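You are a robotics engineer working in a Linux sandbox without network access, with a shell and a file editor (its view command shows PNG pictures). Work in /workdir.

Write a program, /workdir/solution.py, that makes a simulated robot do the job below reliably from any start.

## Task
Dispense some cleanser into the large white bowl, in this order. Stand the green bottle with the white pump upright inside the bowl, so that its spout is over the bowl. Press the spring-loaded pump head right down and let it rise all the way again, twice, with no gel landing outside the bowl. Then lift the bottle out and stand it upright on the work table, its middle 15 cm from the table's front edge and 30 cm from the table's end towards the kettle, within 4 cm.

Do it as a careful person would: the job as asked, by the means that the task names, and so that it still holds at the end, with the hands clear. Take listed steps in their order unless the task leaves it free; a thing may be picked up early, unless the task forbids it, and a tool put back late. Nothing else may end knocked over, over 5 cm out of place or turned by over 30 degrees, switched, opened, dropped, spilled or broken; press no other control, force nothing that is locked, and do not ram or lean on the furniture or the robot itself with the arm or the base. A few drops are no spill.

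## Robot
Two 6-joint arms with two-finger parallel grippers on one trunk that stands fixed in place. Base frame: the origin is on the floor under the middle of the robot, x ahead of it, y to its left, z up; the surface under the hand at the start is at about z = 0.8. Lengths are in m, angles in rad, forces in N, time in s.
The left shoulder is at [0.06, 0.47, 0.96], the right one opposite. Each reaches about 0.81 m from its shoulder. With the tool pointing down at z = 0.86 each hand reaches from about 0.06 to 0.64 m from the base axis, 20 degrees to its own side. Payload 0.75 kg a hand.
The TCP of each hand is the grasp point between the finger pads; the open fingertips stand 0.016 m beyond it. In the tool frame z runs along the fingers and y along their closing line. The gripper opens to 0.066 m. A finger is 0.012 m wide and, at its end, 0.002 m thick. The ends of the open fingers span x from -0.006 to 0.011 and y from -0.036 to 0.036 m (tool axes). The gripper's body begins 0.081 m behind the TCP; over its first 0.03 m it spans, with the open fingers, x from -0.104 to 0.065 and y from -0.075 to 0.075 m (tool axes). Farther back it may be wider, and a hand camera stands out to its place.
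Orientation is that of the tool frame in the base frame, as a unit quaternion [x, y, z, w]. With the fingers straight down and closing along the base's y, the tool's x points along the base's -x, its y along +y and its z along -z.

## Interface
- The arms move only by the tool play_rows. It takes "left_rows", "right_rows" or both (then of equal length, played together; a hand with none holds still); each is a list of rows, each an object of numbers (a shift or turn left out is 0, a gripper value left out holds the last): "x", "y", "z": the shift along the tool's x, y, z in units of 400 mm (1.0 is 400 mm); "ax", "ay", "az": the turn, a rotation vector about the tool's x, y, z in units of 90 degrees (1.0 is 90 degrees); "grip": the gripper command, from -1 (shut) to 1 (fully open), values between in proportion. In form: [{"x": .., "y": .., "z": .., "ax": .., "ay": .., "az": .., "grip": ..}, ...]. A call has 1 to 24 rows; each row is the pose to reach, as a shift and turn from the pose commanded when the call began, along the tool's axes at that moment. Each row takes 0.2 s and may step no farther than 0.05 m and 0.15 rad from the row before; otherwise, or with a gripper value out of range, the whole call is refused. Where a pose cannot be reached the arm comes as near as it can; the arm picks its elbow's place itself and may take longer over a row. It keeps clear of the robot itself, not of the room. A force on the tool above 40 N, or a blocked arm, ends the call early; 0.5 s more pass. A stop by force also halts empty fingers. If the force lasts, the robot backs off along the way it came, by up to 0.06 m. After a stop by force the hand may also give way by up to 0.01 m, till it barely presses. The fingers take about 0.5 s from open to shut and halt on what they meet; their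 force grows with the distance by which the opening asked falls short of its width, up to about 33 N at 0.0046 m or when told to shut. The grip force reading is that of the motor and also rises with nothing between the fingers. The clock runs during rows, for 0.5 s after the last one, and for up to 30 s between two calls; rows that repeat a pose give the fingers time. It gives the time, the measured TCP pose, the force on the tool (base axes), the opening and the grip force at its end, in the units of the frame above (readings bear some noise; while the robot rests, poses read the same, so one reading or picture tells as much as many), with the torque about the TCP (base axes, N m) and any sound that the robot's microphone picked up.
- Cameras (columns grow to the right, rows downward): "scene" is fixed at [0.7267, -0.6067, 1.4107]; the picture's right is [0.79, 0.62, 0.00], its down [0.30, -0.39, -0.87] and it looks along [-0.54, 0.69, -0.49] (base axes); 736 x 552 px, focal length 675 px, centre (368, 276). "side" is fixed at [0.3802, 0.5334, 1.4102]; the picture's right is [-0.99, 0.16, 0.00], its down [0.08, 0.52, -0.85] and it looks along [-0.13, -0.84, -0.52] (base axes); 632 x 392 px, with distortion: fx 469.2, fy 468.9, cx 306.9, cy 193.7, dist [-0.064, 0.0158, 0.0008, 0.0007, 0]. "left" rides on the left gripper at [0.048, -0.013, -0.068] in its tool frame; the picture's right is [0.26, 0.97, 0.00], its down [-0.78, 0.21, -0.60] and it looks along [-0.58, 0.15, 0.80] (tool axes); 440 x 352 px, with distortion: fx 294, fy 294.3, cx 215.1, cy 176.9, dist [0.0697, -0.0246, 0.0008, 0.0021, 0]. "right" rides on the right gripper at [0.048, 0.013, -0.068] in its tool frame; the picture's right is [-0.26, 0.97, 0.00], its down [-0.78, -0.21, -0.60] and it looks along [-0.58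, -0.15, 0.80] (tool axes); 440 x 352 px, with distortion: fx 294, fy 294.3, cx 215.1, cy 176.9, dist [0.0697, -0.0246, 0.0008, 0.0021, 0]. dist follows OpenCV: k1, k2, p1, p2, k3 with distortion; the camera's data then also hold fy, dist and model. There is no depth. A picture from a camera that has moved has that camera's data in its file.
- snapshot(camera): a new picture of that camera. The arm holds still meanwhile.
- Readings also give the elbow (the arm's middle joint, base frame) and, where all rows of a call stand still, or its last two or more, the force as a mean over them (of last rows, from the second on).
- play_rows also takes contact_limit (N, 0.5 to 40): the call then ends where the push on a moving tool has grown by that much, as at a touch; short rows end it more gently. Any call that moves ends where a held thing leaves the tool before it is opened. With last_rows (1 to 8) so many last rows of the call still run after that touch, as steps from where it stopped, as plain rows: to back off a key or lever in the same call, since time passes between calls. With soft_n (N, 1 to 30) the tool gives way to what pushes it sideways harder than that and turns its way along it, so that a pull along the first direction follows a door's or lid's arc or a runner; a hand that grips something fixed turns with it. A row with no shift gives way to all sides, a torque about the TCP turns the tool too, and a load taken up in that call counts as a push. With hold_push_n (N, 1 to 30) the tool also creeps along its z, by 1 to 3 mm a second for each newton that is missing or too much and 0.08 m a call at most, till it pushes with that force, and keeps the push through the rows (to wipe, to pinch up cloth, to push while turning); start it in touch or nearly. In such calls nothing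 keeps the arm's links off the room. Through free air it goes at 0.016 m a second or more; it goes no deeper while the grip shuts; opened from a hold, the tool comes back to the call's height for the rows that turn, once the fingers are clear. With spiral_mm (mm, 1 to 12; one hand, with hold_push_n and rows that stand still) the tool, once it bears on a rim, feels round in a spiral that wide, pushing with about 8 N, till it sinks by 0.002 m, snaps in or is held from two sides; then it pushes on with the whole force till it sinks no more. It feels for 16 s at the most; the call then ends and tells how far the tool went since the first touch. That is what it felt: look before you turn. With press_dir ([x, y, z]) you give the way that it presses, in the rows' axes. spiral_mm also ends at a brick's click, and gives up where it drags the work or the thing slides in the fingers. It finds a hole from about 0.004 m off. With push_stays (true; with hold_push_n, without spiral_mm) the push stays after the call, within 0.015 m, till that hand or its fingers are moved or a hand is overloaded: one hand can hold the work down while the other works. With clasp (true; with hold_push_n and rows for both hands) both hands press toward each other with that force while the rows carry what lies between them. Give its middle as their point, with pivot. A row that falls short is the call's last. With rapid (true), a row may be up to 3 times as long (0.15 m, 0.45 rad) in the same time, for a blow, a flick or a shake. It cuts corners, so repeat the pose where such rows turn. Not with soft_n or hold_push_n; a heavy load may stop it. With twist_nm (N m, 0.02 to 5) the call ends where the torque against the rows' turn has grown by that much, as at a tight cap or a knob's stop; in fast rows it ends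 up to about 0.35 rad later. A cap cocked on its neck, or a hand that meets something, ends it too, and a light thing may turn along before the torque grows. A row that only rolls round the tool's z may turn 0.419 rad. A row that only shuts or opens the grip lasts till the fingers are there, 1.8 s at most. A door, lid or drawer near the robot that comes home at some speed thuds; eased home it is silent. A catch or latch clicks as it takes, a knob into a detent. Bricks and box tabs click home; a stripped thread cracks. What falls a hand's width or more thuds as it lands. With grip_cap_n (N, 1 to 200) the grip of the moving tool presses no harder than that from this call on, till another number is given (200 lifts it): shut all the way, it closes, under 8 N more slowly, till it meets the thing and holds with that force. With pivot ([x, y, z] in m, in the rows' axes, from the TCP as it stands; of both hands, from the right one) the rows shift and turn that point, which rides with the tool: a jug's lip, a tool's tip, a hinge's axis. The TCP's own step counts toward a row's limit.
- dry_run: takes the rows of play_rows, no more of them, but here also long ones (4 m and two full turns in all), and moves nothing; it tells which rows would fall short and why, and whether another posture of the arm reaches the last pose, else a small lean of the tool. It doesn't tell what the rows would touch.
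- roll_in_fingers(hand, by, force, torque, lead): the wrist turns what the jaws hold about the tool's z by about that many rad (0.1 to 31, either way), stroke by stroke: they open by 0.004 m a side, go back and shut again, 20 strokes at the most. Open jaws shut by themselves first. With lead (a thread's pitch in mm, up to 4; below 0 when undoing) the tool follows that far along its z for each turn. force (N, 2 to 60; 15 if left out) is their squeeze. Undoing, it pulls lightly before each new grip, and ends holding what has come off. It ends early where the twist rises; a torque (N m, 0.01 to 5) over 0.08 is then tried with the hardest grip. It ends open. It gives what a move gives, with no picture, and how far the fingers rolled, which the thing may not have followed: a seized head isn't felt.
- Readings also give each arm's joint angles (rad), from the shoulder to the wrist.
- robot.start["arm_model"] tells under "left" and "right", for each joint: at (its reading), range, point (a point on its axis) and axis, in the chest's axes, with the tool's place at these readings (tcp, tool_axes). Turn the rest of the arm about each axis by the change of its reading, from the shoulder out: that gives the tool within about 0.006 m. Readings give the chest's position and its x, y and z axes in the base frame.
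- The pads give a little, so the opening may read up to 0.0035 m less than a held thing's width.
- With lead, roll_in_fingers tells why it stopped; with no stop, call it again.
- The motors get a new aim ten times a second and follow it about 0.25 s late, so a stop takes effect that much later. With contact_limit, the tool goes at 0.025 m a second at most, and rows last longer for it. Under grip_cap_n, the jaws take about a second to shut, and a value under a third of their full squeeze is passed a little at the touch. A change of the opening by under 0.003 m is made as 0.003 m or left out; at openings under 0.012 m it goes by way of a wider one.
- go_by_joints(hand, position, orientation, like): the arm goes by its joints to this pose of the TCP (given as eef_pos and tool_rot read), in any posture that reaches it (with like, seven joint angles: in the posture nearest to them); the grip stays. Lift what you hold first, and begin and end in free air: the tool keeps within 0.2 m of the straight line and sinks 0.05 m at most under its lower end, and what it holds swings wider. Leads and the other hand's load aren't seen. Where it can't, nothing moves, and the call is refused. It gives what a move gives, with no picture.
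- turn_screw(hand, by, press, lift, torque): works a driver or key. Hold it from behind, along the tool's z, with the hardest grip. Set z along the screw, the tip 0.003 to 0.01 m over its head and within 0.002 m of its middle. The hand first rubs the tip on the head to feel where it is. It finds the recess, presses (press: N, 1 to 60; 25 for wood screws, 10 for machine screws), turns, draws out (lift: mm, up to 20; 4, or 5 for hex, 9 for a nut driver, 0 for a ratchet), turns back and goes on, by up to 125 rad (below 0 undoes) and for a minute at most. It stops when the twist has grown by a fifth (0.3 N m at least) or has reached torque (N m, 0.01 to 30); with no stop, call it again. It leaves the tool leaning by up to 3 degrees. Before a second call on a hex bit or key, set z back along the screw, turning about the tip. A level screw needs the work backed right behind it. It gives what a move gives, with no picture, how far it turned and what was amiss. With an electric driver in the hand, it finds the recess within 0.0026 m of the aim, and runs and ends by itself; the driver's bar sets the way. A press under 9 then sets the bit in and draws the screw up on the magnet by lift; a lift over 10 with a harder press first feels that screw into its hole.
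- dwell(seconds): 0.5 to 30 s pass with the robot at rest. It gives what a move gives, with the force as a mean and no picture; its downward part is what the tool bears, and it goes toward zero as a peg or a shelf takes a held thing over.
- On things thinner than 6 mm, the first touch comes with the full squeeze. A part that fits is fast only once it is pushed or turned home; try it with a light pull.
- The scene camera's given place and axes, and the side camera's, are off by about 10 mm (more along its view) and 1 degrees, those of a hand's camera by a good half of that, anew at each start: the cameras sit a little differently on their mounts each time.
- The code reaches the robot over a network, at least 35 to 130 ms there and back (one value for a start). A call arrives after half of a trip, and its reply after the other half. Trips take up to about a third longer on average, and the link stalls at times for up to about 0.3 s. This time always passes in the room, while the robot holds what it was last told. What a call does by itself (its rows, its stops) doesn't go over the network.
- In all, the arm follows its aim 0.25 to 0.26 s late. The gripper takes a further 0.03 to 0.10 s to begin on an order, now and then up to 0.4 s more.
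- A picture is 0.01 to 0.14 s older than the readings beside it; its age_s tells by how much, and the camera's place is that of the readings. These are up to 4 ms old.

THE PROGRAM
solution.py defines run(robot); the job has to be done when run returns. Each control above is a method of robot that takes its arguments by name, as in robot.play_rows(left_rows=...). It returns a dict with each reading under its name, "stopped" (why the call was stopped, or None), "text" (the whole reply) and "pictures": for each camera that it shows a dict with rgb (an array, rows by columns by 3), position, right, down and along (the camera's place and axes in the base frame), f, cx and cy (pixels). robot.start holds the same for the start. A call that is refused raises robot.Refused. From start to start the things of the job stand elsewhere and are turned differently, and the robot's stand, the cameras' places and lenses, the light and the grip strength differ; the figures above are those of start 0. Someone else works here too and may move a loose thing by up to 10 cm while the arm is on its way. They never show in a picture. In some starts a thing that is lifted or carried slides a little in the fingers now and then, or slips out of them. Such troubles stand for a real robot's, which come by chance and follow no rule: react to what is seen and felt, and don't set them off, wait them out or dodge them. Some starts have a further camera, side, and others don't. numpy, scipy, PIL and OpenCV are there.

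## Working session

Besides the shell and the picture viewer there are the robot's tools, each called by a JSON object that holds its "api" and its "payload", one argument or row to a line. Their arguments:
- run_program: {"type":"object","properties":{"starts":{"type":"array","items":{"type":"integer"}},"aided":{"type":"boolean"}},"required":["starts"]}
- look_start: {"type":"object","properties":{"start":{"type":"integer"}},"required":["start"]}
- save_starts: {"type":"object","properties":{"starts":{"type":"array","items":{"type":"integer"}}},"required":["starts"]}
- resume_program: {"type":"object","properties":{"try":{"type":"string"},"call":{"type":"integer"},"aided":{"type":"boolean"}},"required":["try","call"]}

Start 0 reads:
clock: 0.0
left_eef_pos: [0.2814, 0.072, 1.1413]
left_tool_rot: [0.002, 1.0, 0.005, -0.003]
left_contact_force: [0.2, -0.3, -0.1]
left_moment: [0.04, 0.01, 0.01]
left_opening: 0.0661
left_grip_force: 0.0
left_joint angles: [1.063, 0.496, 0.0, 0.569, 0.0, 2.089, 1.059]
left_elbow: [0.1551, 0.299, 1.1949]
right_eef_pos: [0.2616, -0.1252, 1.1426]
right_tool_rot: [0.0, 1.0, -0.004, -0.002]
right_contact_force: [0.8, 0.1, 0.9]
right_moment: [0.01, 0.02, 0.0]
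right_opening: 0.0661
right_grip_force: 0.0
right_joint angles: [1.042, 0.202, 0.0, 1.028, 0.0, 1.92, 1.042]
right_elbow: [0.1201, -0.3682, 1.2419]
chest position: [0.0001, -0.0, 0.96]
chest axes: [[1.0, -0.0004, 0.0], [0.0004, 1.0, 0.0], [0.0, 0.0, 1.0]]
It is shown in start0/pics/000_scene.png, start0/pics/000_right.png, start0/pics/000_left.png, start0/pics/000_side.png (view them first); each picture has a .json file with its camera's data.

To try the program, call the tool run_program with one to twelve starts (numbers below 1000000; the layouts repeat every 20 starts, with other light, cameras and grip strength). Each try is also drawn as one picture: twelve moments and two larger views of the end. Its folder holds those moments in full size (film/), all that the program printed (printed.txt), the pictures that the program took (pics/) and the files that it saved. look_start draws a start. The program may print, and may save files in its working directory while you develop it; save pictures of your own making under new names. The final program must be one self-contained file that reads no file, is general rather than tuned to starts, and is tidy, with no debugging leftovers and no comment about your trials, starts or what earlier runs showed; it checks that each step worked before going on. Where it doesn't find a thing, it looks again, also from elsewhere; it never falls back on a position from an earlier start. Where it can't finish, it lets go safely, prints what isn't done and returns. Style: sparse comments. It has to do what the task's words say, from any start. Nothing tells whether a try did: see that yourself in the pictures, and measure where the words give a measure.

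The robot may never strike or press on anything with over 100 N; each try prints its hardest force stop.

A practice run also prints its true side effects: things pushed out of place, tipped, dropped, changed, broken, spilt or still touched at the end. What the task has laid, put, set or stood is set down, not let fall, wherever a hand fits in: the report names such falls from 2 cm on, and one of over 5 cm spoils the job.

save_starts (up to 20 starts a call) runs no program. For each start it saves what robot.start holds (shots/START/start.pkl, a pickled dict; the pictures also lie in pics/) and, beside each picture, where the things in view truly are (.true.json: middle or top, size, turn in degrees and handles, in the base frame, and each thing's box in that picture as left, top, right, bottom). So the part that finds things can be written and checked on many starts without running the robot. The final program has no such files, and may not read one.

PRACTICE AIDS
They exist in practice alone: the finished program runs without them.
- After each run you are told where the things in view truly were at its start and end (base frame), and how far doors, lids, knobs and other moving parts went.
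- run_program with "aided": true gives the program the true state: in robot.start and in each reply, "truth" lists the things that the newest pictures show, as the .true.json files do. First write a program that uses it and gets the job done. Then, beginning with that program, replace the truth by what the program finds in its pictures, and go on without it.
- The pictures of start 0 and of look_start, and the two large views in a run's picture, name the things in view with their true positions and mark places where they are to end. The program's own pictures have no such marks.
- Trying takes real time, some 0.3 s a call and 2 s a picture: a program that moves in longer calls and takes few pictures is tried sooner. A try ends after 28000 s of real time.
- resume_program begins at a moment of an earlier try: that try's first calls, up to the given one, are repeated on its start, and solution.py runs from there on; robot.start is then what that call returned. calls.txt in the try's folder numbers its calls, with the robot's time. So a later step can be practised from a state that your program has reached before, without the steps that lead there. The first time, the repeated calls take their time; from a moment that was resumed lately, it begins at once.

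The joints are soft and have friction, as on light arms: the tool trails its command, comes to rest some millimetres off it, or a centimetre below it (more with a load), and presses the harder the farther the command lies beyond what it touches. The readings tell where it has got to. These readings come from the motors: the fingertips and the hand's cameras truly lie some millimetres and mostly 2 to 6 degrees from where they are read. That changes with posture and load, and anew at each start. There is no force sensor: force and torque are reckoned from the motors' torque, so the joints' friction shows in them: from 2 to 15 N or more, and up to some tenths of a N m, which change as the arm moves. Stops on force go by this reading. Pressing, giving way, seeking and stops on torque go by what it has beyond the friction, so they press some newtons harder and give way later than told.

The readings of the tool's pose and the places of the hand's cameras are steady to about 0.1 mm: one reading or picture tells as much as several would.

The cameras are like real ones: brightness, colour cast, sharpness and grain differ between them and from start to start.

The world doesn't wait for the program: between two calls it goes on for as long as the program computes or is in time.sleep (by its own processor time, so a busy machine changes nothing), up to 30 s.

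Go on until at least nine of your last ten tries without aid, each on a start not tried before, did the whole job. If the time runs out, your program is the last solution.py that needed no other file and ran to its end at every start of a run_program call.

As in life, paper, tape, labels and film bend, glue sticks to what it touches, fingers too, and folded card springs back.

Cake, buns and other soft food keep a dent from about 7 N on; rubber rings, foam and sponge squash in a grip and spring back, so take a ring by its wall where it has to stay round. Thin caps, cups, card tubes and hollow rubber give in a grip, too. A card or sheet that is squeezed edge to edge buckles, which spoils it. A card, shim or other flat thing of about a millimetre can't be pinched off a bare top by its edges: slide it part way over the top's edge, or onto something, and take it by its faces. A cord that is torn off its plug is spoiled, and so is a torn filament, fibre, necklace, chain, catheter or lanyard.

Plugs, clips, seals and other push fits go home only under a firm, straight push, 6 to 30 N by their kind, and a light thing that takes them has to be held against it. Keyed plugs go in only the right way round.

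```bash
cd /workdir; ls -laR . | head -50; cat start0/pics/*.json; nproc; python3 -V; pip list 2>/dev/null
```

```text
.:
total 16
drwxr-xr-x  4 agent agent 4096 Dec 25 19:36 .
drwxr-xr-x 22 root  root  4096 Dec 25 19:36 ..
drwxr-xr-x  2 agent agent 4096 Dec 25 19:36 pics
drwxr-xr-x  3 agent agent 4096 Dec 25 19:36 start0

./pics:
total 8
drwxr-xr-x 2 agent agent 4096 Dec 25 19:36 .
drwxr-xr-x 4 agent agent 4096 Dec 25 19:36 ..

./start0:
total 12
drwxr-xr-x 3 agent agent 4096 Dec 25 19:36 .
drwxr-xr-x 4 agent agent 4096 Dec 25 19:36 ..
drwxr-xr-x 2 agent agent 4096 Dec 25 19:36 pics

./start0/pics:
total 1488
drwxr-xr-x 2 agent agent   4096 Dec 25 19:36 .
drwxr-xr-x 3 agent agent   4096 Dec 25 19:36 ..
-rw-r--r-- 1 agent agent    275 Jan  1  1970 000_left.json
-rw-r--r-- 1 agent agent 226773 Jan  1  1970 000_left.png
-rw-r--r-- 1 agent agent    279 Jan  1  1970 000_right.json
-rw-r--r-- 1 agent agent 214446 Jan  1  1970 000_right.png
-rw-r--r-- 1 agent agent    198 Jan  1  1970 000_scene.json
-rw-r--r-- 1 agent agent 652974 Jan  1  1970 000_scene.png
-rw-r--r-- 1 agent agent    273 Jan  1  1970 000_side.json
-rw-r--r-- 1 agent agent 393827 Jan  1  1970 000_side.png
{"position": [0.2337, 0.0588, 1.2088], "right": [-0.2518, 0.9677, 0.0102], "down": [0.7801, 0.1967, 0.594], "along": [0.5728, 0.1575, -0.8043], "f": 294.0, "cx": 215.1, "cy": 176.9, "fy": 294.3, "dist": [0.0697, -0.0246, 0.0008, 0.0021, 0], "model": "radial", "age_s": 0.114}{"position": [0.2149, -0.1123, 1.2112], "right": [0.2578, 0.9662, -0.0105], "down": [0.7778, -0.2011, 0.5956], "along": [0.5733, -0.1617, -0.8032], "f": 294.0, "cx": 215.1, "cy": 176.9, "fy": 294.3, "dist": [0.0697, -0.0246, 0.0008, 0.0021, 0], "model": "radial", "age_s": 0.097}{"position": [0.7267, -0.6067, 1.4107], "right": [0.7873, 0.6165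, 0.0], "down": [0.3024, -0.3861, -0.8715], "along": [-0.5373, 0.6861, -0.4904], "f": 674.7, "cx": 368.0, "cy": 276.0, "age_s": 0.103}{"position": [0.3802, 0.5334, 1.4102], "right": [-0.9874, 0.158, 0.0], "down": [0.0828, 0.5176, -0.8516], "along": [-0.1346, -0.8409, -0.5242], "f": 469.2, "cx": 306.9, "cy": 193.7, "fy": 468.9, "dist": [-0.064, 0.0158, 0.0008, 0.0007, 0], "model": "radial", "age_s": 0.12}2
Python 3.13.15
```

View /workdir/start0/pics/000_scene.png

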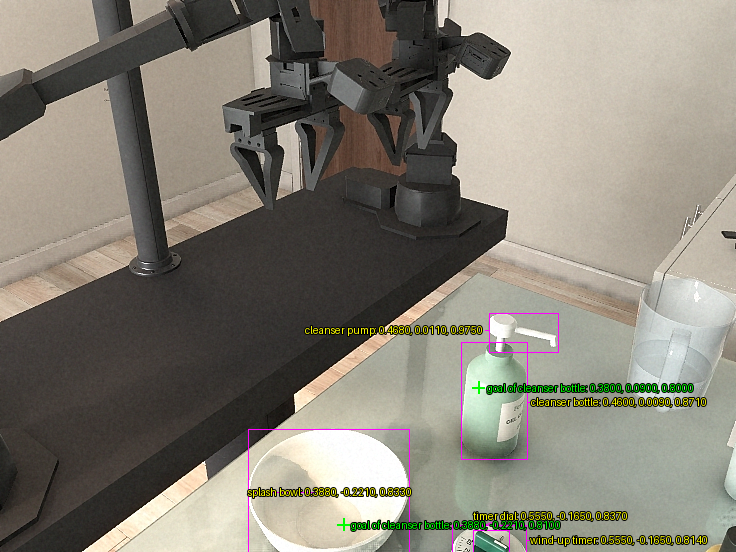

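View /workdir/start0/pics/000_right.png

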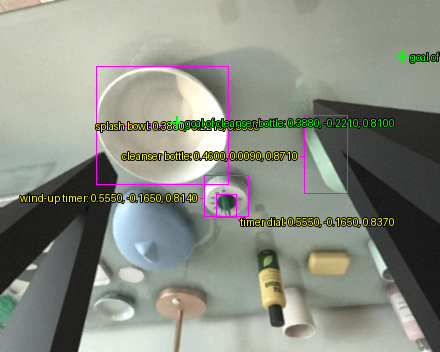

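View /workdir/start0/pics/000_left.png

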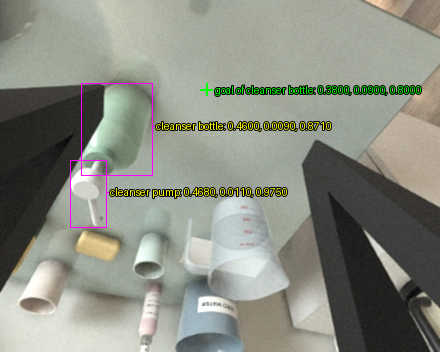

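View /workdir/start0/pics/000_side.png

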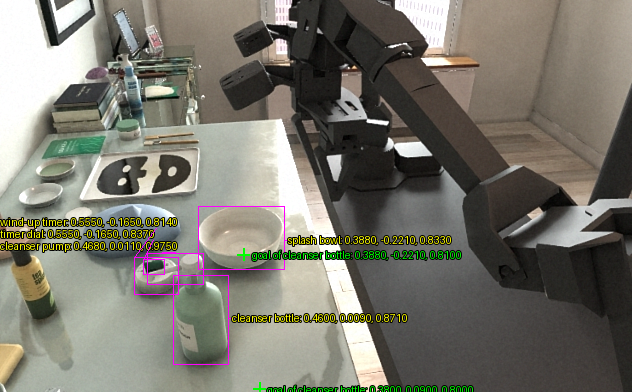

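{"api": "save_starts", "payload": {
  "starts": [0,1,2,3,4,5,6,7,8,9,10,11,12,13,14,15,16,17,18,19]
}}

```text
shots/0: start.pkl, pics/000_scene.true.json, pics/000_right.true.json, pics/000_left.true.json, pics/000_side.true.json
shots/1: start.pkl, pics/000_scene.true.json, pics/000_right.true.json, pics/000_left.true.json, pics/000_side.true.json
shots/2: start.pkl, pics/000_scene.true.json, pics/000_right.true.json, pics/000_left.true.json, pics/000_side.true.json
shots/3: start.pkl, pics/000_scene.true.json, pics/000_right.true.json, pics/000_left.true.json, pics/000_side.true.json
shots/4: start.pkl, pics/000_scene.true.json, pics/000_right.true.json, pics/000_left.true.json, pics/000_side.true.json
shots/5: start.pkl, pics/000_scene.true.json, pics/000_right.true.json, pics/000_left.true.json, pics/000_side.true.json
shots/6: start.pkl, pics/000_scene.true.json, pics/000_right.true.json, pics/000_left.true.json, pics/000_side.true.json
shots/7: start.pkl, pics/000_scene.true.json, pics/000_right.true.json, pics/000_left.true.json, pics/000_side.true.json
shots/8: start.pkl, pics/000_scene.true.json, pics/000_right.true.json, pics/000_left.true.json, pics/000_side.true.json
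shots/9: start.pkl, pics/000_scene.true.json, pics/000_right.true.json, pics/000_left.true.json, pics/000_side.true.json
shots/10: start.pkl, pics/000_scene.true.json, pics/000_right.true.json, pics/000_left.true.json, pics/000_side.true.json
shots/11: start.pkl, pics/000_scene.true.json, pics/000_right.true.json, pics/000_left.true.json, pics/000_side.true.json
shots/12: start.pkl, pics/000_scene.true.json, pics/000_right.true.json, pics/000_left.true.json, pics/000_side.true.json
shots/13: start.pkl, pics/000_scene.true.json, pics/000_right.true.json, pics/000_left.true.json, pics/000_side.true.json
shots/14: start.pkl, pics/000_scene.true.json, pics/000_right.true.json, pics/000_left.true.json, pics/000_side.true.json
shots/15: start.pkl, pics/000_scene.true.json, pics/000_right.true.json, pics/000_left.true.json, pics/000_side.true.json
shots/16: start.pkl, pics/000_scene.true.json, pics/000_right.true.json, pics/000_left.true.json, pics/000_side.true.json
shots/17: start.pkl, pics/000_scene.true.json, pics/000_right.true.json, pics/000_left.true.json, pics/000_side.true.json
shots/18: start.pkl, pics/000_scene.true.json, pics/000_right.true.json, pics/000_left.true.json, pics/000_side.true.json
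shots/19: start.pkl, pics/000_scene.true.json, pics/000_right.true.json, pics/000_left.true.json, pics/000_side.true.json
```

```bash
cd /workdir; python3 -c "
import numpy, scipy, cv2, PIL; print(numpy.__version__, scipy.__version__, cv2.__version__, PIL.__version__)
try:
    import matplotlib; print('mpl')
except Exception as e: print(e)
"; free -g; which gcc g++
```

```text
2.3.5 1.16.1 4.12.0 12.3.0
No module named 'matplotlib'
               total        used        free      shared  buff/cache   available
Mem:               3           0           3           0           0           3
Swap:              0           0           0which: no gcc in (/usr/local/sbin:/usr/local/bin:/usr/sbin:/usr/bin:/sbin:/bin)
which: no g++ in (/usr/local/sbin:/usr/local/bin:/usr/sbin:/usr/bin:/sbin:/bin)
```

```bash
cd /workdir; ls shots/0 shots/0/pics; cat shots/0/pics/000_scene.true.json; echo; python3 -c "
import pickle, numpy as np
s=pickle.load(open('shots/0/start.pkl','rb'))
for k,v in s.items():
    if k=='pictures':
        for c,p in v.items(): print(c,{a:(b.shape if a=='rgb' else b) for a,b in p.items()})
    else: print(k, repr(v))
"
```

```text
shots/0:
pics
start.pkl

shots/0/pics:
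000_left.json
000_left.png
000_left.true.json
000_right.json
000_right.png
000_right.true.json
000_scene.json
000_scene.png
000_scene.true.json
000_side.json
000_side.png
000_side.true.json
{"time_s": 0.0, "things": [{"name": "cleanser bottle", "centre": [0.46, 0.009, 0.871], "size": [0.072, 0.072, 0.142], "yaw": 15.0, "tilt": 0, "foot_top_z": [0.8, 0.942], "box": [461, 342, 527, 459]}, {"name": "splash bowl", "centre": [0.388, -0.221, 0.833], "size": [0.17, 0.166, 0.066], "yaw": -65.0, "tilt": 0, "foot_top_z": [0.8, 0.866], "box": [248, 429, 409, 552]}, {"name": "cleanser pump", "centre": [0.468, 0.011, 0.975], "handles": [[0.46, 0.009, 0.985]], "moves": "slides", "axis": [0.0, 0.0, -1.0], "now": -0.0, "shut_open": [0.0, 0.013], "box": [489, 313, 558, 352]}, {"name": "work table", "top": [0.608, -0.269, 0.8], "size": [0.74, 1.298], "yaw": 180.0}, {"name": "timer dial", "centre": [0.555, -0.165, 0.837], "handles": [[0.555, -0.165, 0.842]], "moves": "turns", "axis": [0.0, 0.0, -1.0], "pivot": [0.555, -0.165, 0.829], "now": 0.0, "shut_open": [0.0, 180.0], "box": [473, 530, 509, 552]}, {"name": "wind-up timer", "centre": [0.555, -0.165, 0.814], "size": [0.078, 0.078, 0.028], "yaw": -90.0, "tilt": 0, "foot_top_z": [0.8, 0.828], "box": [452, 525, 526, 552]}]}
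stopped None
text 'clock: 0.0\nleft_eef_pos: [0.2814, 0.072, 1.1413]\nleft_tool_rot: [0.002, 1.0, 0.005, -0.003]\nleft_contact_force: [0.2, -0.3, -0.1]\nleft_moment: [0.04, 0.01, 0.01]\nleft_opening: 0.0661\nleft_grip_force: 0.0\nleft_joint angles: [1.063, 0.496, 0.0, 0.569, 0.0, 2.089, 1.059]\nleft_elbow: [0.1551, 0.299, 1.1949]\nright_eef_pos: [0.2616, -0.1252, 1.1426]\nright_tool_rot: [0.0, 1.0, -0.004, -0.002]\nright_contact_force: [0.8, 0.1, 0.9]\nright_moment: [0.01, 0.02, 0.0]\nright_opening: 0.0661\nright_grip_force: 0.0\nright_joint angles: [1.042, 0.202, 0.0, 1.028, 0.0, 1.92, 1.042]\nright_elbow: [0.1201, -0.3682, 1.2419]\nchest position: [0.0001, -0.0, 0.96]\nchest axes: [[1.0, -0.0004, 0.0], [0.0004, 1.0, 0.0], [0.0, 0.0, 1.0]]'
clock 0.0
left_eef_pos [0.2814, 0.072, 1.1413]
left_tool_rot [0.002, 1.0, 0.005, -0.003]
left_contact_force [0.2, -0.3, -0.1]
left_moment [0.04, 0.01, 0.01]
left_opening 0.0661
left_grip_force 0.0
left_joint angles [1.063, 0.496, 0.0, 0.569, 0.0, 2.089, 1.059]
left_elbow [0.1551, 0.299, 1.1949]
right_eef_pos [0.2616, -0.1252, 1.1426]
right_tool_rot [0.0, 1.0, -0.004, -0.002]
right_contact_force [0.8, 0.1, 0.9]
right_moment [0.01, 0.02, 0.0]
right_opening 0.0661
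right_grip_force 0.0
right_joint angles [1.042, 0.202, 0.0, 1.028, 0.0, 1.92, 1.042]
right_elbow [0.1201, -0.3682, 1.2419]
chest position [0.0001, -0.0, 0.96]
chest axes [[1.0, -0.0004, 0.0], [0.0004, 1.0, 0.0], [0.0, 0.0, 1.0]]
scene {'position': array([ 0.7267, -0.6067,  1.4107]), 'right': array([0.7873, 0.6165, 0.    ]), 'down': array([ 0.3024, -0.3861, -0.8715]), 'along': array([-0.5373,  0.6861, -0.4904]), 'f': 674.7, 'cx': 368.0, 'cy': 276.0, 'age_s': 0.103, 'rgb': (552, 736, 3)}
right {'position': array([ 0.2149, -0.1123,  1.2112]), 'right': array([ 0.2578,  0.9662, -0.0105]), 'down': array([ 0.7778, -0.2011,  0.5956]), 'along': array([ 0.5733, -0.1617, -0.8032]), 'f': 294.0, 'cx': 215.1, 'cy': 176.9, 'fy': 294.3, 'dist': array([ 0.0697, -0.0246,  0.0008,  0.0021,  0.    ]), 'model': 'radial', 'age_s': 0.097, 'rgb': (352, 440, 3)}
left {'position': array([0.2337, 0.0588, 1.2088]), 'right': array([-0.2518,  0.9677,  0.0102]), 'down': array([0.7801, 0.1967, 0.594 ]), 'along': array([ 0.5728,  0.1575, -0.8043]), 'f': 294.0, 'cx': 215.1, 'cy': 176.9, 'fy': 294.3, 'dist': array([ 0.0697, -0.0246,  0.0008,  0.0021,  0.    ]), 'model': 'radial', 'age_s': 0.114, 'rgb': (352, 440, 3)}
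side {'position': array([0.3802, 0.5334, 1.4102]), 'right': array([-0.9874,  0.158 ,  0.    ]), 'down': array([ 0.0828,  0.5176, -0.8516]), 'along': array([-0.1346, -0.8409, -0.5242]), 'f': 469.2, 'cx': 306.9, 'cy': 193.7, 'fy': 468.9, 'dist': array([-0.064 ,  0.0158,  0.0008,  0.0007,  0.    ]), 'model': 'radial', 'age_s': 0.12, 'rgb': (392, 632, 3)}
arm_model {'left': {'at': [1.06308, 0.49637, 0.0, 0.5681, 0.00017, 2.08933, 1.05994], 'range': [[-3.05433, 3.05433], [-1.81514, 1.22173], [0.0, 0.0], [0.03491, 3.10669], [-3.05433, 3.05433], [-1.8326, 2.19911], [-3.05433, 3.05433]], 'point': [[0.06, 0.47, -0.0481], [0.06, 0.47, 0.0], [0.06, 0.47, 0.0], [0.1549, 0.2994, 0.2354], [0.2399, 0.1465, 0.3324], [0.2825, 0.0701, 0.3809], [0.2818, 0.0712, 0.2762]], 'axis': [[0.0, 0.0, -1.0], [0.8739, 0.4862, 0.0], [0.0, 0.0, 0.0], [0.8739, 0.4862, 0.0], [-0.4252, 0.7642, -0.4849], [0.8739, 0.4861, -0.0001], [0.0061, -0.0107, 0.9999]], 'slides': [False, False, False, False, False, False, False], 'tcp': [0.2813, 0.0723, 0.1812], 'tool_axes': [[-1.0, 0.0024, 0.0053], [0.0025, 0.9999, 0.0107], [-0.0053, 0.0107, -0.9999]]}, 'right': {'at': [1.04196, 0.20176, 0.0, 1.02852, -0.0007, 1.92056, 1.04126], 'range': [[-3.05433, 3.05433], [-1.81514, 1.22173], [0.0, 0.0], [0.03491, 3.10669], [-3.05433, 3.05433], [-1.8326, 2.19911], [-3.05433, 3.05433]], 'point': [[0.06, -0.47, -0.048], [0.06, -0.47, 0.0], [0.06, -0.47, 0.0], [0.1198, -0.3677, 0.282], [0.2149, -0.205, 0.3488], [0.2624, -0.1236, 0.3822], [0.262, -0.1244, 0.2774]], 'axis': [[0.0, 0.0, 1.0], [-0.8634, 0.5045, 0.0], [0.0, 0.0, 0.0], [-0.8634, 0.5045, 0.0], [0.4755, 0.8138, 0.334], [-0.8633, 0.5047, -0.0006], [-0.0041, -0.0082, -1.0]], 'slides': [False, False, False, False, False, False, False], 'tcp': [0.2617, -0.1252, 0.1825], 'tool_axes':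 [[-1.0, 0.0003, 0.0033], [0.0003, 1.0, -0.0082], [-0.0033, -0.0082, -1.0]]}}
```

```bash
cd /workdir; cat > t_list.py <<'E'
import json,pickle,glob,numpy as np
for i in range(20):
    s=pickle.load(open(f'shots/{i}/start.pkl','rb'))
    T={}
    for f in glob.glob(f'shots/{i}/pics/*.true.json'):
        d=json.load(open(f))
        for t in (d if isinstance(d,list) else d['things']): T[t['name']]=t
    print(i, list(s['pictures']), s['pictures']['scene']['position'], s['pictures']['scene']['along'], s['chest position'], s['left_eef_pos'], s['right_eef_pos'])
    for n,t in T.items(): print('    ',{k:v for k,v in t.items() if k!='box'})
E
python3 t_list.py
```

```text
0 ['scene', 'right', 'left', 'side'] [ 0.7267 -0.6067  1.4107] [-0.5373  0.6861 -0.4904] [0.0001, -0.0, 0.96] [0.2814, 0.072, 1.1413] [0.2616, -0.1252, 1.1426]
     {'name': 'cleanser bottle', 'centre': [0.46, 0.009, 0.871], 'size': [0.072, 0.072, 0.142], 'yaw': 15.0, 'tilt': 0, 'foot_top_z': [0.8, 0.942]}
     {'name': 'splash bowl', 'centre': [0.388, -0.221, 0.833], 'size': [0.17, 0.166, 0.066], 'yaw': -65.0, 'tilt': 0, 'foot_top_z': [0.8, 0.866]}
     {'name': 'cleanser pump', 'centre': [0.468, 0.011, 0.975], 'handles': [[0.46, 0.009, 0.985]], 'moves': 'slides', 'axis': [0.0, 0.0, -1.0], 'now': -0.0, 'shut_open': [0.0, 0.013]}
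     {'name': 'work table', 'top': [0.608, -0.269, 0.8], 'size': [0.74, 1.298], 'yaw': 180.0}
     {'name': 'timer dial', 'centre': [0.555, -0.165, 0.837], 'handles': [[0.555, -0.165, 0.842]], 'moves': 'turns', 'axis': [0.0, 0.0, -1.0], 'pivot': [0.555, -0.165, 0.829], 'now': 0.0, 'shut_open': [0.0, 180.0]}
     {'name': 'wind-up timer', 'centre': [0.555, -0.165, 0.814], 'size': [0.078, 0.078, 0.028], 'yaw': -90.0, 'tilt': 0, 'foot_top_z': [0.8, 0.828]}
1 ['scene', 'right', 'left', 'side'] [ 0.9088 -0.252   1.5201] [-0.6837  0.3549 -0.6376] [0.0, 0.0001, 0.96] [0.2633, 0.1212, 1.1417] [0.2733, -0.0975, 1.1407]
     {'name': 'cleanser bottle', 'centre': [0.544, 0.068, 0.871], 'size': [0.072, 0.072, 0.142], 'yaw': -64.0, 'tilt': 0, 'foot_top_z': [0.8, 0.942]}
     {'name': 'splash bowl', 'centre': [0.458, -0.115, 0.833], 'size': [0.17, 0.166, 0.066], 'yaw': -91.0, 'tilt': 0, 'foot_top_z': [0.8, 0.866]}
     {'name': 'cleanser pump', 'centre': [0.548, 0.06, 0.975], 'handles': [[0.544, 0.068, 0.985]], 'moves': 'slides', 'axis': [0.0, 0.0, -1.0], 'now': -0.0, 'shut_open': [0.0, 0.013]}
     {'name': 'work table', 'top': [0.708, -0.219, 0.8], 'size': [0.74, 1.298], 'yaw': 180.0}
2 ['scene', 'right', 'left', 'side'] [-0.0294 -0.3335  1.6368] [ 0.4154  0.4673 -0.7804] [-0.0001, -0.0001, 0.96] [0.2669, 0.1135, 1.1412] [0.3072, -0.1763, 1.1424]
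     {'name': 'cleanser bottle', 'centre': [0.432, 0.011, 0.871], 'size': [0.072, 0.072, 0.142], 'yaw': -17.0, 'tilt': 0, 'foot_top_z': [0.8, 0.942]}
     {'name': 'splash bowl', 'centre': [0.351, -0.15, 0.833], 'size': [0.17, 0.166, 0.066], 'yaw': 89.0, 'tilt': 0, 'foot_top_z': [0.8, 0.866]}
     {'name': 'cleanser pump', 'centre': [0.44, 0.008, 0.975], 'handles': [[0.432, 0.011, 0.985]], 'moves': 'slides', 'axis': [0.0, 0.0, -1.0], 'now': -0.0, 'shut_open': [0.0, 0.013]}
     {'name': 'work table', 'top': [0.608, -0.269, 0.8], 'size': [0.74, 1.298], 'yaw': 180.0}
     {'name': 'timer dial', 'centre': [0.555, -0.165, 0.837], 'handles': [[0.555, -0.165, 0.842]], 'moves': 'turns', 'axis': [0.0, 0.0, -1.0], 'pivot': [0.555, -0.165, 0.829], 'now': 0.0, 'shut_open': [0.0, 180.0]}
     {'name': 'wind-up timer', 'centre': [0.555, -0.165, 0.814], 'size': [0.078, 0.078, 0.028], 'yaw': -90.0, 'tilt': 0, 'foot_top_z': [0.8, 0.828]}
3 ['scene', 'right', 'left', 'side'] [0.3407 0.5828 1.4487] [-0.0091 -0.82   -0.5722] [-0.0002, -0.0001, 0.96] [0.2582, 0.1323, 1.1423] [0.3004, -0.4698, 1.1576]
     {'name': 'cleanser bottle', 'centre': [0.459, 0.118, 0.871], 'size': [0.072, 0.072, 0.142], 'yaw': -38.0, 'tilt': 0, 'foot_top_z': [0.8, 0.942]}
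     {'name': 'splash bowl', 'centre': [0.356, -0.134, 0.833], 'size': [0.17, 0.166, 0.066], 'yaw': 4.0, 'tilt': 0, 'foot_top_z': [0.8, 0.866]}
     {'name': 'cleanser pump', 'centre': [0.466, 0.113, 0.975], 'handles': [[0.459, 0.118, 0.985]], 'moves': 'slides', 'axis': [0.0, 0.0, -1.0], 'now': -0.0, 'shut_open': [0.0, 0.013]}
     {'name': 'work table', 'top': [0.658, -0.169, 0.8], 'size': [0.74, 1.298], 'yaw': -180.0}
4 ['scene', 'right', 'left', 'side'] [0.9045 0.5055 1.7677] [-0.5457 -0.4929 -0.6777] [0.0001, 0.0, 0.9601] [0.2735, 0.0984, 1.1415] [0.3111, -0.1692, 1.1424]
     {'name': 'cleanser bottle', 'centre': [0.495, -0.02, 0.871], 'size': [0.072, 0.072, 0.142], 'yaw': -35.0, 'tilt': 0, 'foot_top_z': [0.8, 0.942]}
     {'name': 'splash bowl', 'centre': [0.393, -0.221, 0.833], 'size': [0.17, 0.166, 0.066], 'yaw': 108.0, 'tilt': 0, 'foot_top_z': [0.8, 0.866]}
     {'name': 'cleanser pump', 'centre': [0.502, -0.025, 0.975], 'handles': [[0.495, -0.02, 0.985]], 'moves': 'slides', 'axis': [0.0, 0.0, -1.0], 'now': -0.0, 'shut_open': [0.0, 0.013]}
     {'name': 'work table', 'top': [0.658, -0.269, 0.8], 'size': [0.74, 1.298], 'yaw': 180.0}
     {'name': 'timer dial', 'centre': [0.605, -0.165, 0.837], 'handles': [[0.605, -0.165, 0.842]], 'moves': 'turns', 'axis': [0.0, 0.0, -1.0], 'pivot': [0.605, -0.165, 0.829], 'now': 0.0, 'shut_open': [0.0, 180.0]}
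     {'name': 'wind-up timer', 'centre': [0.605, -0.165, 0.814], 'size': [0.078, 0.078, 0.028], 'yaw': -90.0, 'tilt': 0, 'foot_top_z': [0.8, 0.828]}
5 ['scene', 'right', 'left', 'side'] [0.8526 0.3326 1.5317] [-0.5819 -0.4514 -0.6765] [-0.0001, 0.0, 0.9601] [0.3112, 0.1703, 1.142] [0.2614, -0.1254, 1.142]
     {'name': 'cleanser bottle', 'centre': [0.572, 0.056, 0.871], 'size': [0.072, 0.072, 0.142], 'yaw': -45.0, 'tilt': 0, 'foot_top_z': [0.8, 0.942]}
     {'name': 'splash bowl', 'centre': [0.473, -0.25, 0.833], 'size': [0.17, 0.166, 0.066], 'yaw': 110.0, 'tilt': 0, 'foot_top_z': [0.8, 0.866]}
     {'name': 'cleanser pump', 'centre': [0.578, 0.05, 0.975], 'handles': [[0.572, 0.056, 0.985]], 'moves': 'slides', 'axis': [0.0, 0.0, -1.0], 'now': -0.0, 'shut_open': [0.0, 0.013]}
     {'name': 'work table', 'top': [0.708, -0.219, 0.8], 'size': [0.74, 1.298], 'yaw': 180.0}
6 ['scene', 'right', 'left', 'side'] [0.6008 0.957  1.6039] [-0.3052 -0.7674 -0.5638] [-0.0, -0.0001, 0.9601] [0.2513, 0.6593, 1.1331] [0.2773, -0.087, 1.1409]
     {'name': 'cleanser bottle', 'centre': [0.598, 0.061, 0.871], 'size': [0.072, 0.072, 0.142], 'yaw': -27.0, 'tilt': 0, 'foot_top_z': [0.8, 0.942]}
     {'name': 'splash bowl', 'centre': [0.446, -0.195, 0.833], 'size': [0.17, 0.166, 0.066], 'yaw': 159.0, 'tilt': 0, 'foot_top_z': [0.8, 0.866]}
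     {'name': 'cleanser pump', 'centre': [0.606, 0.057, 0.975], 'handles': [[0.598, 0.061, 0.985]], 'moves': 'slides', 'axis': [0.0, 0.0, -1.0], 'now': -0.0, 'shut_open': [0.0, 0.013]}
     {'name': 'work table', 'top': [0.708, -0.219, 0.8], 'size': [0.74, 1.298], 'yaw': -180.0}
7 ['scene', 'right', 'left', 'side'] [0.7993 0.799  1.6459] [-0.3964 -0.7145 -0.5765] [0.0, -0.0001, 0.96] [0.2632, 0.1223, 1.1418] [0.2813, -0.0715, 1.1409]
     {'name': 'cleanser bottle', 'centre': [0.573, 0.088, 0.871], 'size': [0.072, 0.072, 0.142], 'yaw': 61.0, 'tilt': 0, 'foot_top_z': [0.8, 0.942]}
     {'name': 'splash bowl', 'centre': [0.465, -0.191, 0.833], 'size': [0.17, 0.166, 0.066], 'yaw': 157.0, 'tilt': 0, 'foot_top_z': [0.8, 0.866]}
     {'name': 'cleanser pump', 'centre': [0.577, 0.095, 0.975], 'handles': [[0.573, 0.088, 0.985]], 'moves': 'slides', 'axis': [0.0, 0.0, -1.0], 'now': -0.0, 'shut_open': [0.0, 0.013]}
     {'name': 'work table', 'top': [0.708, -0.169, 0.8], 'size': [0.74, 1.298], 'yaw': 180.0}
8 ['scene', 'right', 'left', 'side'] [ 0.8189 -0.1233  1.5808] [-0.659   0.1748 -0.7315] [-0.0, 0.0003, 0.96] [0.2622, 0.1242, 1.142] [0.2783, -0.0827, 1.1415]
     {'name': 'cleanser bottle', 'centre': [0.469, 0.066, 0.871], 'size': [0.072, 0.072, 0.142], 'yaw': 132.0, 'tilt': 0, 'foot_top_z': [0.8, 0.942]}
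     {'name': 'splash bowl', 'centre': [0.41, -0.113, 0.833], 'size': [0.17, 0.166, 0.066], 'yaw': 6.0, 'tilt': 0, 'foot_top_z': [0.8, 0.866]}
     {'name': 'cleanser pump', 'centre': [0.463, 0.072, 0.975], 'handles': [[0.469, 0.066, 0.985]], 'moves': 'slides', 'axis': [0.0, 0.0, -1.0], 'now': -0.0, 'shut_open': [0.0, 0.013]}
     {'name': 'work table', 'top': [0.658, -0.219, 0.8], 'size': [0.74, 1.298], 'yaw': -180.0}
     {'name': 'timer dial', 'centre': [0.605, -0.115, 0.837], 'handles': [[0.605, -0.115, 0.842]], 'moves': 'turns', 'axis': [0.0, 0.0, -1.0], 'pivot': [0.605, -0.115, 0.829], 'now': 0.0, 'shut_open': [0.0, 180.0]}
9 ['scene', 'right', 'left', 'side'] [ 0.8998 -0.5693  1.4669] [-0.7078  0.5222 -0.4758] [-0.0, 0.0001, 0.96] [0.2944, 0.1978, 1.1424] [0.3009, -0.4696, 1.158]
     {'name': 'cleanser bottle', 'centre': [0.517, 0.101, 0.871], 'size': [0.072, 0.072, 0.142], 'yaw': 150.0, 'tilt': 0, 'foot_top_z': [0.8, 0.942]}
     {'name': 'splash bowl', 'centre': [0.376, -0.139, 0.833], 'size': [0.17, 0.166, 0.066], 'yaw': -103.0, 'tilt': 0, 'foot_top_z': [0.8, 0.866]}
     {'name': 'cleanser pump', 'centre': [0.509, 0.105, 0.975], 'handles': [[0.517, 0.101, 0.985]], 'moves': 'slides', 'axis': [0.0, 0.0, -1.0], 'now': -0.0, 'shut_open': [0.0, 0.013]}
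     {'name': 'work table', 'top': [0.658, -0.169, 0.8], 'size': [0.74, 1.298], 'yaw': -180.0}
10 ['scene', 'right', 'left', 'side'] [ 0.5966 -0.4624  1.5887] [-0.3377  0.6144 -0.7131] [-0.0001, 0.0001, 0.9601] [0.2655, 0.1189, 1.1414] [0.2681, -0.1114, 1.1415]
     {'name': 'cleanser bottle', 'centre': [0.528, 0.055, 0.871], 'size': [0.072, 0.072, 0.142], 'yaw': -96.0, 'tilt': 0, 'foot_top_z': [0.8, 0.942]}
     {'name': 'splash bowl', 'centre': [0.368, -0.069, 0.833], 'size': [0.17, 0.166, 0.066], 'yaw': 19.0, 'tilt': 0, 'foot_top_z': [0.8, 0.866]}
     {'name': 'cleanser pump', 'centre': [0.527, 0.046, 0.975], 'handles': [[0.528, 0.055, 0.985]], 'moves': 'slides', 'axis': [0.0, 0.0, -1.0], 'now': -0.0, 'shut_open': [0.0, 0.013]}
     {'name': 'work table', 'top': [0.658, -0.219, 0.8], 'size': [0.74, 1.298], 'yaw': -180.0}
11 ['scene', 'right', 'left', 'side'] [0.6644 0.3504 1.5669] [-0.4539 -0.4805 -0.7504] [-0.0002, 0.0001, 0.96] [0.2618, 0.1251, 1.1417] [0.2773, -0.0867, 1.1413]
     {'name': 'cleanser bottle', 'centre': [0.478, 0.033, 0.871], 'size': [0.072, 0.072, 0.142], 'yaw': 84.0, 'tilt': 0, 'foot_top_z': [0.8, 0.942]}
     {'name': 'splash bowl', 'centre': [0.429, -0.201, 0.833], 'size': [0.17, 0.166, 0.066], 'yaw': -171.0, 'tilt': 0, 'foot_top_z': [0.8, 0.866]}
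     {'name': 'cleanser pump', 'centre': [0.479, 0.042, 0.975], 'handles': [[0.478, 0.033, 0.985]], 'moves': 'slides', 'axis': [0.0, 0.0, -1.0], 'now': -0.0, 'shut_open': [0.0, 0.013]}
     {'name': 'work table', 'top': [0.658, -0.219, 0.8], 'size': [0.74, 1.298], 'yaw': -180.0}
12 ['scene', 'right', 'left', 'side'] [0.7401 0.3118 1.5413] [-0.5223 -0.4414 -0.7296] [0.0002, -0.0001, 0.96] [0.2788, 0.0819, 1.1412] [0.265, -0.1177, 1.1412]
     {'name': 'cleanser bottle', 'centre': [0.533, -0.002, 0.871], 'size': [0.072, 0.072, 0.142], 'yaw': 49.0, 'tilt': 0, 'foot_top_z': [0.8, 0.942]}
     {'name': 'splash bowl', 'centre': [0.44, -0.184, 0.833], 'size': [0.17, 0.166, 0.066], 'yaw': -81.0, 'tilt': 0, 'foot_top_z': [0.8, 0.866]}
     {'name': 'cleanser pump', 'centre': [0.539, 0.004, 0.975], 'handles': [[0.533, -0.002, 0.985]], 'moves': 'slides', 'axis': [0.0, 0.0, -1.0], 'now': -0.0, 'shut_open': [0.0, 0.013]}
     {'name': 'work table', 'top': [0.658, -0.269, 0.8], 'size': [0.74, 1.298], 'yaw': 180.0}
13 ['scene', 'right', 'left', 'side'] [ 0.7334 -0.4632  1.5245] [-0.5348  0.5678 -0.6258] [0.0, 0.0001, 0.96] [0.3053, 0.1801, 1.1416] [0.2704, -0.1055, 1.142]
     {'name': 'cleanser bottle', 'centre': [0.498, 0.044, 0.871], 'size': [0.072, 0.072, 0.142], 'yaw': 84.0, 'tilt': 0, 'foot_top_z': [0.8, 0.942]}
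     {'name': 'splash bowl', 'centre': [0.384, -0.155, 0.833], 'size': [0.17, 0.166, 0.066], 'yaw': 56.0, 'tilt': 0, 'foot_top_z': [0.8, 0.866]}
     {'name': 'cleanser pump', 'centre': [0.499, 0.052, 0.975], 'handles': [[0.498, 0.044, 0.985]], 'moves': 'slides', 'axis': [0.0, 0.0, -1.0], 'now': -0.0, 'shut_open': [0.0, 0.013]}
     {'name': 'work table', 'top': [0.658, -0.219, 0.8], 'size': [0.74, 1.298], 'yaw': 180.0}
14 ['scene', 'right', 'left', 'side'] [ 0.9632 -0.1283  1.5329] [-0.7264  0.1288 -0.6751] [-0.0001, -0.0001, 0.9601] [0.3126, 0.1685, 1.1417] [0.2715, -0.1032, 1.1414]
     {'name': 'cleanser bottle', 'centre': [0.57, 0.037, 0.871], 'size': [0.072, 0.072, 0.142], 'yaw': 73.0, 'tilt': 0, 'foot_top_z': [0.8, 0.942]}
     {'name': 'splash bowl', 'centre': [0.506, -0.174, 0.833], 'size': [0.17, 0.166, 0.066], 'yaw': -93.0, 'tilt': 0, 'foot_top_z': [0.8, 0.866]}
     {'name': 'cleanser pump', 'centre': [0.573, 0.045, 0.975], 'handles': [[0.57, 0.037, 0.985]], 'moves': 'slides', 'axis': [0.0, 0.0, -1.0], 'now': -0.0, 'shut_open': [0.0, 0.013]}
     {'name': 'work table', 'top': [0.708, -0.219, 0.8], 'size': [0.74, 1.298], 'yaw': 180.0}
15 ['scene', 'right', 'left', 'side'] [ 0.8796 -0.0319  1.5967] [-0.6945 -0.0536 -0.7175] [0.0001, 0.0, 0.96] [0.2669, 0.1149, 1.1414] [0.2668, -0.1142, 1.1412]
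     {'name': 'cleanser bottle', 'centre': [0.466, 0.035, 0.871], 'size': [0.072, 0.072, 0.142], 'yaw': -110.0, 'tilt': 0, 'foot_top_z': [0.8, 0.942]}
     {'name': 'splash bowl', 'centre': [0.409, -0.271, 0.833], 'size': [0.17, 0.166, 0.066], 'yaw': 164.0, 'tilt': 0, 'foot_top_z': [0.8, 0.866]}
     {'name': 'cleanser pump', 'centre': [0.463, 0.027, 0.975], 'handles': [[0.466, 0.035, 0.985]], 'moves': 'slides', 'axis': [0.0, 0.0, -1.0], 'now': -0.0, 'shut_open': [0.0, 0.013]}
     {'name': 'work table', 'top': [0.658, -0.219, 0.8], 'size': [0.74, 1.298], 'yaw': 180.0}
16 ['scene', 'right', 'left', 'side'] [ 0.712  -0.449   1.6359] [-0.4588  0.4911 -0.7405] [0.0001, 0.0, 0.9601] [0.2615, 0.1267, 1.1417] [0.2622, -0.1234, 1.142]
     {'name': 'cleanser bottle', 'centre': [0.534, 0.057, 0.871], 'size': [0.072, 0.072, 0.142], 'yaw': -97.0, 'tilt': 0, 'foot_top_z': [0.8, 0.942]}
     {'name': 'splash bowl', 'centre': [0.396, -0.239, 0.833], 'size': [0.17, 0.166, 0.066], 'yaw': -109.0, 'tilt': 0, 'foot_top_z': [0.8, 0.866]}
     {'name': 'cleanser pump', 'centre': [0.533, 0.048, 0.975], 'handles': [[0.534, 0.057, 0.985]], 'moves': 'slides', 'axis': [0.0, 0.0, -1.0], 'now': -0.0, 'shut_open': [0.0, 0.013]}
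     {'name': 'work table', 'top': [0.658, -0.219, 0.8], 'size': [0.74, 1.298], 'yaw': 180.0}
17 ['scene', 'right', 'left', 'side'] [ 0.7368 -0.5332  1.4536] [-0.5569  0.6473 -0.5205] [0.0, 0.0001, 0.9601] [0.2674, 0.1141, 1.1423] [0.2618, -0.1244, 1.1415]
     {'name': 'cleanser bottle', 'centre': [0.505, 0.031, 0.871], 'size': [0.072, 0.072, 0.142], 'yaw': -8.0, 'tilt': 0, 'foot_top_z': [0.8, 0.942]}
     {'name': 'splash bowl', 'centre': [0.313, -0.147, 0.833], 'size': [0.17, 0.166, 0.066], 'yaw': -132.0, 'tilt': 0, 'foot_top_z': [0.8, 0.866]}
     {'name': 'cleanser pump', 'centre': [0.514, 0.03, 0.975], 'handles': [[0.505, 0.031, 0.985]], 'moves': 'slides', 'axis': [0.0, 0.0, -1.0], 'now': -0.0, 'shut_open': [0.0, 0.013]}
     {'name': 'work table', 'top': [0.608, -0.219, 0.8], 'size': [0.74, 1.298], 'yaw': -180.0}
     {'name': 'timer dial', 'centre': [0.555, -0.115, 0.837], 'handles': [[0.555, -0.115, 0.842]], 'moves': 'turns', 'axis': [0.0, 0.0, -1.0], 'pivot': [0.555, -0.115, 0.829], 'now': 0.0, 'shut_open': [0.0, 180.0]}
     {'name': 'wind-up timer', 'centre': [0.555, -0.115, 0.814], 'size': [0.078, 0.078, 0.028], 'yaw': -90.0, 'tilt': 0, 'foot_top_z': [0.8, 0.828]}
18 ['scene', 'right', 'left', 'side'] [0.6263 0.3312 1.583 ] [-0.4432 -0.497  -0.746 ] [-0.0001, -0.0001, 0.9601] [0.2836, 0.0638, 1.141] [0.3119, -0.1675, 1.142]
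     {'name': 'cleanser bottle', 'centre': [0.485, 0.02, 0.871], 'size': [0.072, 0.072, 0.142], 'yaw': -12.0, 'tilt': 0, 'foot_top_z': [0.8, 0.942]}
     {'name': 'splash bowl', 'centre': [0.39, -0.285, 0.833], 'size': [0.17, 0.166, 0.066], 'yaw': 158.0, 'tilt': 0, 'foot_top_z': [0.8, 0.866]}
     {'name': 'cleanser pump', 'centre': [0.493, 0.018, 0.975], 'handles': [[0.485, 0.02, 0.985]], 'moves': 'slides', 'axis': [0.0, 0.0, -1.0], 'now': -0.0, 'shut_open': [0.0, 0.013]}
     {'name': 'work table', 'top': [0.608, -0.269, 0.8], 'size': [0.74, 1.298], 'yaw': -180.0}
     {'name': 'timer dial', 'centre': [0.555, -0.165, 0.837], 'handles': [[0.555, -0.165, 0.842]], 'moves': 'turns', 'axis': [0.0, 0.0, -1.0], 'pivot': [0.555, -0.165, 0.829], 'now': 0.0, 'shut_open': [0.0, 180.0]}
     {'name': 'wind-up timer', 'centre': [0.555, -0.165, 0.814], 'size': [0.078, 0.078, 0.028], 'yaw': -90.0, 'tilt': 0, 'foot_top_z': [0.8, 0.828]}
19 ['scene', 'right', 'left', 'side'] [ 0.6736 -0.7296  1.4788] [-0.3979  0.7182 -0.5709] [-0.0002, -0.0, 0.9601] [0.2767, 0.0885, 1.1417] [0.3032, -0.1825, 1.1424]
     {'name': 'cleanser bottle', 'centre': [0.489, -0.02, 0.871], 'size': [0.072, 0.072, 0.142], 'yaw': -39.0, 'tilt': 0, 'foot_top_z': [0.8, 0.942]}
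     {'name': 'splash bowl', 'centre': [0.434, -0.309, 0.833], 'size': [0.17, 0.166, 0.066], 'yaw': -42.0, 'tilt': 0, 'foot_top_z': [0.8, 0.866]}
     {'name': 'cleanser pump', 'centre': [0.496, -0.025, 0.975], 'handles': [[0.489, -0.02, 0.985]], 'moves': 'slides', 'axis': [0.0, 0.0, -1.0], 'now': -0.0, 'shut_open': [0.0, 0.013]}
     {'name': 'work table', 'top': [0.658, -0.269, 0.8], 'size': [0.74, 1.298], 'yaw': -180.0}
     {'name': 'timer dial', 'centre': [0.605, -0.165, 0.837], 'handles': [[0.605, -0.165, 0.842]], 'moves': 'turns', 'axis': [0.0, 0.0, -1.0], 'pivot': [0.605, -0.165, 0.829], 'now': 0.0, 'shut_open': [0.0, 180.0]}
     {'name': 'wind-up timer', 'centre': [0.605, -0.165, 0.814], 'size': [0.078, 0.078, 0.028], 'yaw': -90.0, 'tilt': 0, 'foot_top_z': [0.8, 0.828]}
```

```bash
cd /workdir; mkdir -p v; cat > t_mont.py <<'E'
import pickle,numpy as np,cv2
for cam,w,h,cols,per in (('scene',736,552,3,6),('side',632,392,3,9)):
    ims=[]
    for i in range(20):
        s=pickle.load(open(f'shots/{i}/start.pkl','rb'))
        im=s['pictures'][cam]['rgb'][:,:,::-1].copy()
        print(i,cam,im.shape, s['pictures'][cam]['f'], s['pictures'][cam].get('dist'), s['pictures'][cam]['position'])
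        im=cv2.resize(im,(w,h))
        cv2.putText(im,str(i),(10,30),0,1,(0,0,255),2)
        ims.append(im)
    for k in range(0,20,per):
        sub=ims[k:k+per]
        while len(sub)%cols: sub.append(np.zeros_like(ims[0]))
        cv2.imwrite(f'v/{cam}_{k}.jpg',np.vstack([np.hstack(sub[j:j+cols]) for j in range(0,len(sub),cols)]))
E
python3 t_mont.py
```

```text
0 scene (552, 736, 3) 674.7 None [ 0.7267 -0.6067  1.4107]
1 scene (552, 736, 3) 729.4 None [ 0.9088 -0.252   1.5201]
2 scene (552, 736, 3) 639.0 None [-0.0294 -0.3335  1.6368]
3 scene (552, 736, 3) 634.8 None [0.3407 0.5828 1.4487]
4 scene (552, 736, 3) 758.3 None [0.9045 0.5055 1.7677]
5 scene (552, 736, 3) 658.3 None [0.8526 0.3326 1.5317]
6 scene (552, 736, 3) 758.3 None [0.6008 0.957  1.6039]
7 scene (552, 736, 3) 758.3 None [0.7993 0.799  1.6459]
8 scene (552, 736, 3) 689.2 None [ 0.8189 -0.1233  1.5808]
9 scene (552, 736, 3) 677.9 None [ 0.8998 -0.5693  1.4669]
10 scene (552, 736, 3) 758.3 None [ 0.5966 -0.4624  1.5887]
11 scene (552, 736, 3) 758.3 None [0.6644 0.3504 1.5669]
12 scene (552, 736, 3) 722.4 None [0.7401 0.3118 1.5413]
13 scene (552, 736, 3) 758.3 None [ 0.7334 -0.4632  1.5245]
14 scene (552, 736, 3) 679.8 None [ 0.9632 -0.1283  1.5329]
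15 scene (552, 736, 3) 737.8 None [ 0.8796 -0.0319  1.5967]
16 scene (552, 736, 3) 737.3 None [ 0.712  -0.449   1.6359]
17 scene (552, 736, 3) 758.3 None [ 0.7368 -0.5332  1.4536]
18 scene (552, 736, 3) 648.5 None [0.6263 0.3312 1.583 ]
19 scene (552, 736, 3) 631.8 None [ 0.6736 -0.7296  1.4788]
0 side (392, 632, 3) 469.2 [-0.064   0.0158  0.0008  0.0007  0.    ] [0.3802 0.5334 1.4102]
1 side (392, 632, 3) 457.0 [-0.064   0.0158  0.0008  0.0007  0.    ] [0.7996 0.3552 1.5194]
2 side (392, 632, 3) 494.3 [-0.064   0.0158  0.0008  0.0007  0.    ] [ 0.5623 -0.3798  1.6366]
3 side (392, 632, 3) 503.9 [-0.064   0.0158  0.0008  0.0007  0.    ] [ 0.8148 -0.162   1.7066]
4 side (392, 632, 3) 487.4 [-0.064   0.0158  0.0008  0.0007  0.    ] [ 0.9048 -0.0793  1.5399]
5 side (392, 632, 3) 474.0 [-0.064   0.0158  0.0008  0.0007  0.    ] [ 0.8482 -0.5239  1.5326]
6 side (392, 632, 3) 447.3 [-0.064   0.0158  0.0008  0.0007  0.    ] [ 0.8247 -0.4728  1.6414]
7 side (392, 632, 3) 487.2 [-0.064   0.0158  0.0008  0.0007  0.    ] [ 0.8382 -0.4989  1.5016]
8 side (392, 632, 3) 503.9 [-0.064   0.0158  0.0008  0.0007  0.    ] [0.4769 0.682  1.836 ]
9 side (392, 632, 3) 423.6 [-0.064   0.0158  0.0008  0.0007  0.    ] [0.7808 0.4211 1.465 ]
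10 side (392, 632, 3) 503.9 [-0.064   0.0158  0.0008  0.0007  0.    ] [0.7915 0.5602 1.863 ]
11 side (392, 632, 3) 449.4 [-0.064   0.0158  0.0008  0.0007  0.    ] [ 0.7748 -0.3855  1.5678]
12 side (392, 632, 3) 471.9 [-0.064   0.0158  0.0008  0.0007  0.    ] [ 0.8852 -0.2649  1.5422]
13 side (392, 632, 3) 503.9 [-0.064   0.0158  0.0008  0.0007  0.    ] [0.3517 0.5339 1.5255]
14 side (392, 632, 3) 484.6 [-0.064   0.0158  0.0008  0.0007  0.    ] [0.7003 0.4181 1.5357]
15 side (392, 632, 3) 440.5 [-0.064   0.0158  0.0008  0.0007  0.    ] [0.4752 0.4243 1.5961]
16 side (392, 632, 3) 503.9 [-0.064   0.0158  0.0008  0.0007  0.    ] [0.6899 0.7047 1.7513]
17 side (392, 632, 3) 459.6 [-0.064   0.0158  0.0008  0.0007  0.    ] [0.7759 0.3722 1.4525]
18 side (392, 632, 3) 433.8 [-0.064   0.0158  0.0008  0.0007  0.    ] [ 0.646  -0.5883  1.5838]
19 side (392, 632, 3) 503.9 [-0.064   0.0158  0.0008  0.0007  0.    ] [0.79   0.3614 1.4784]
```

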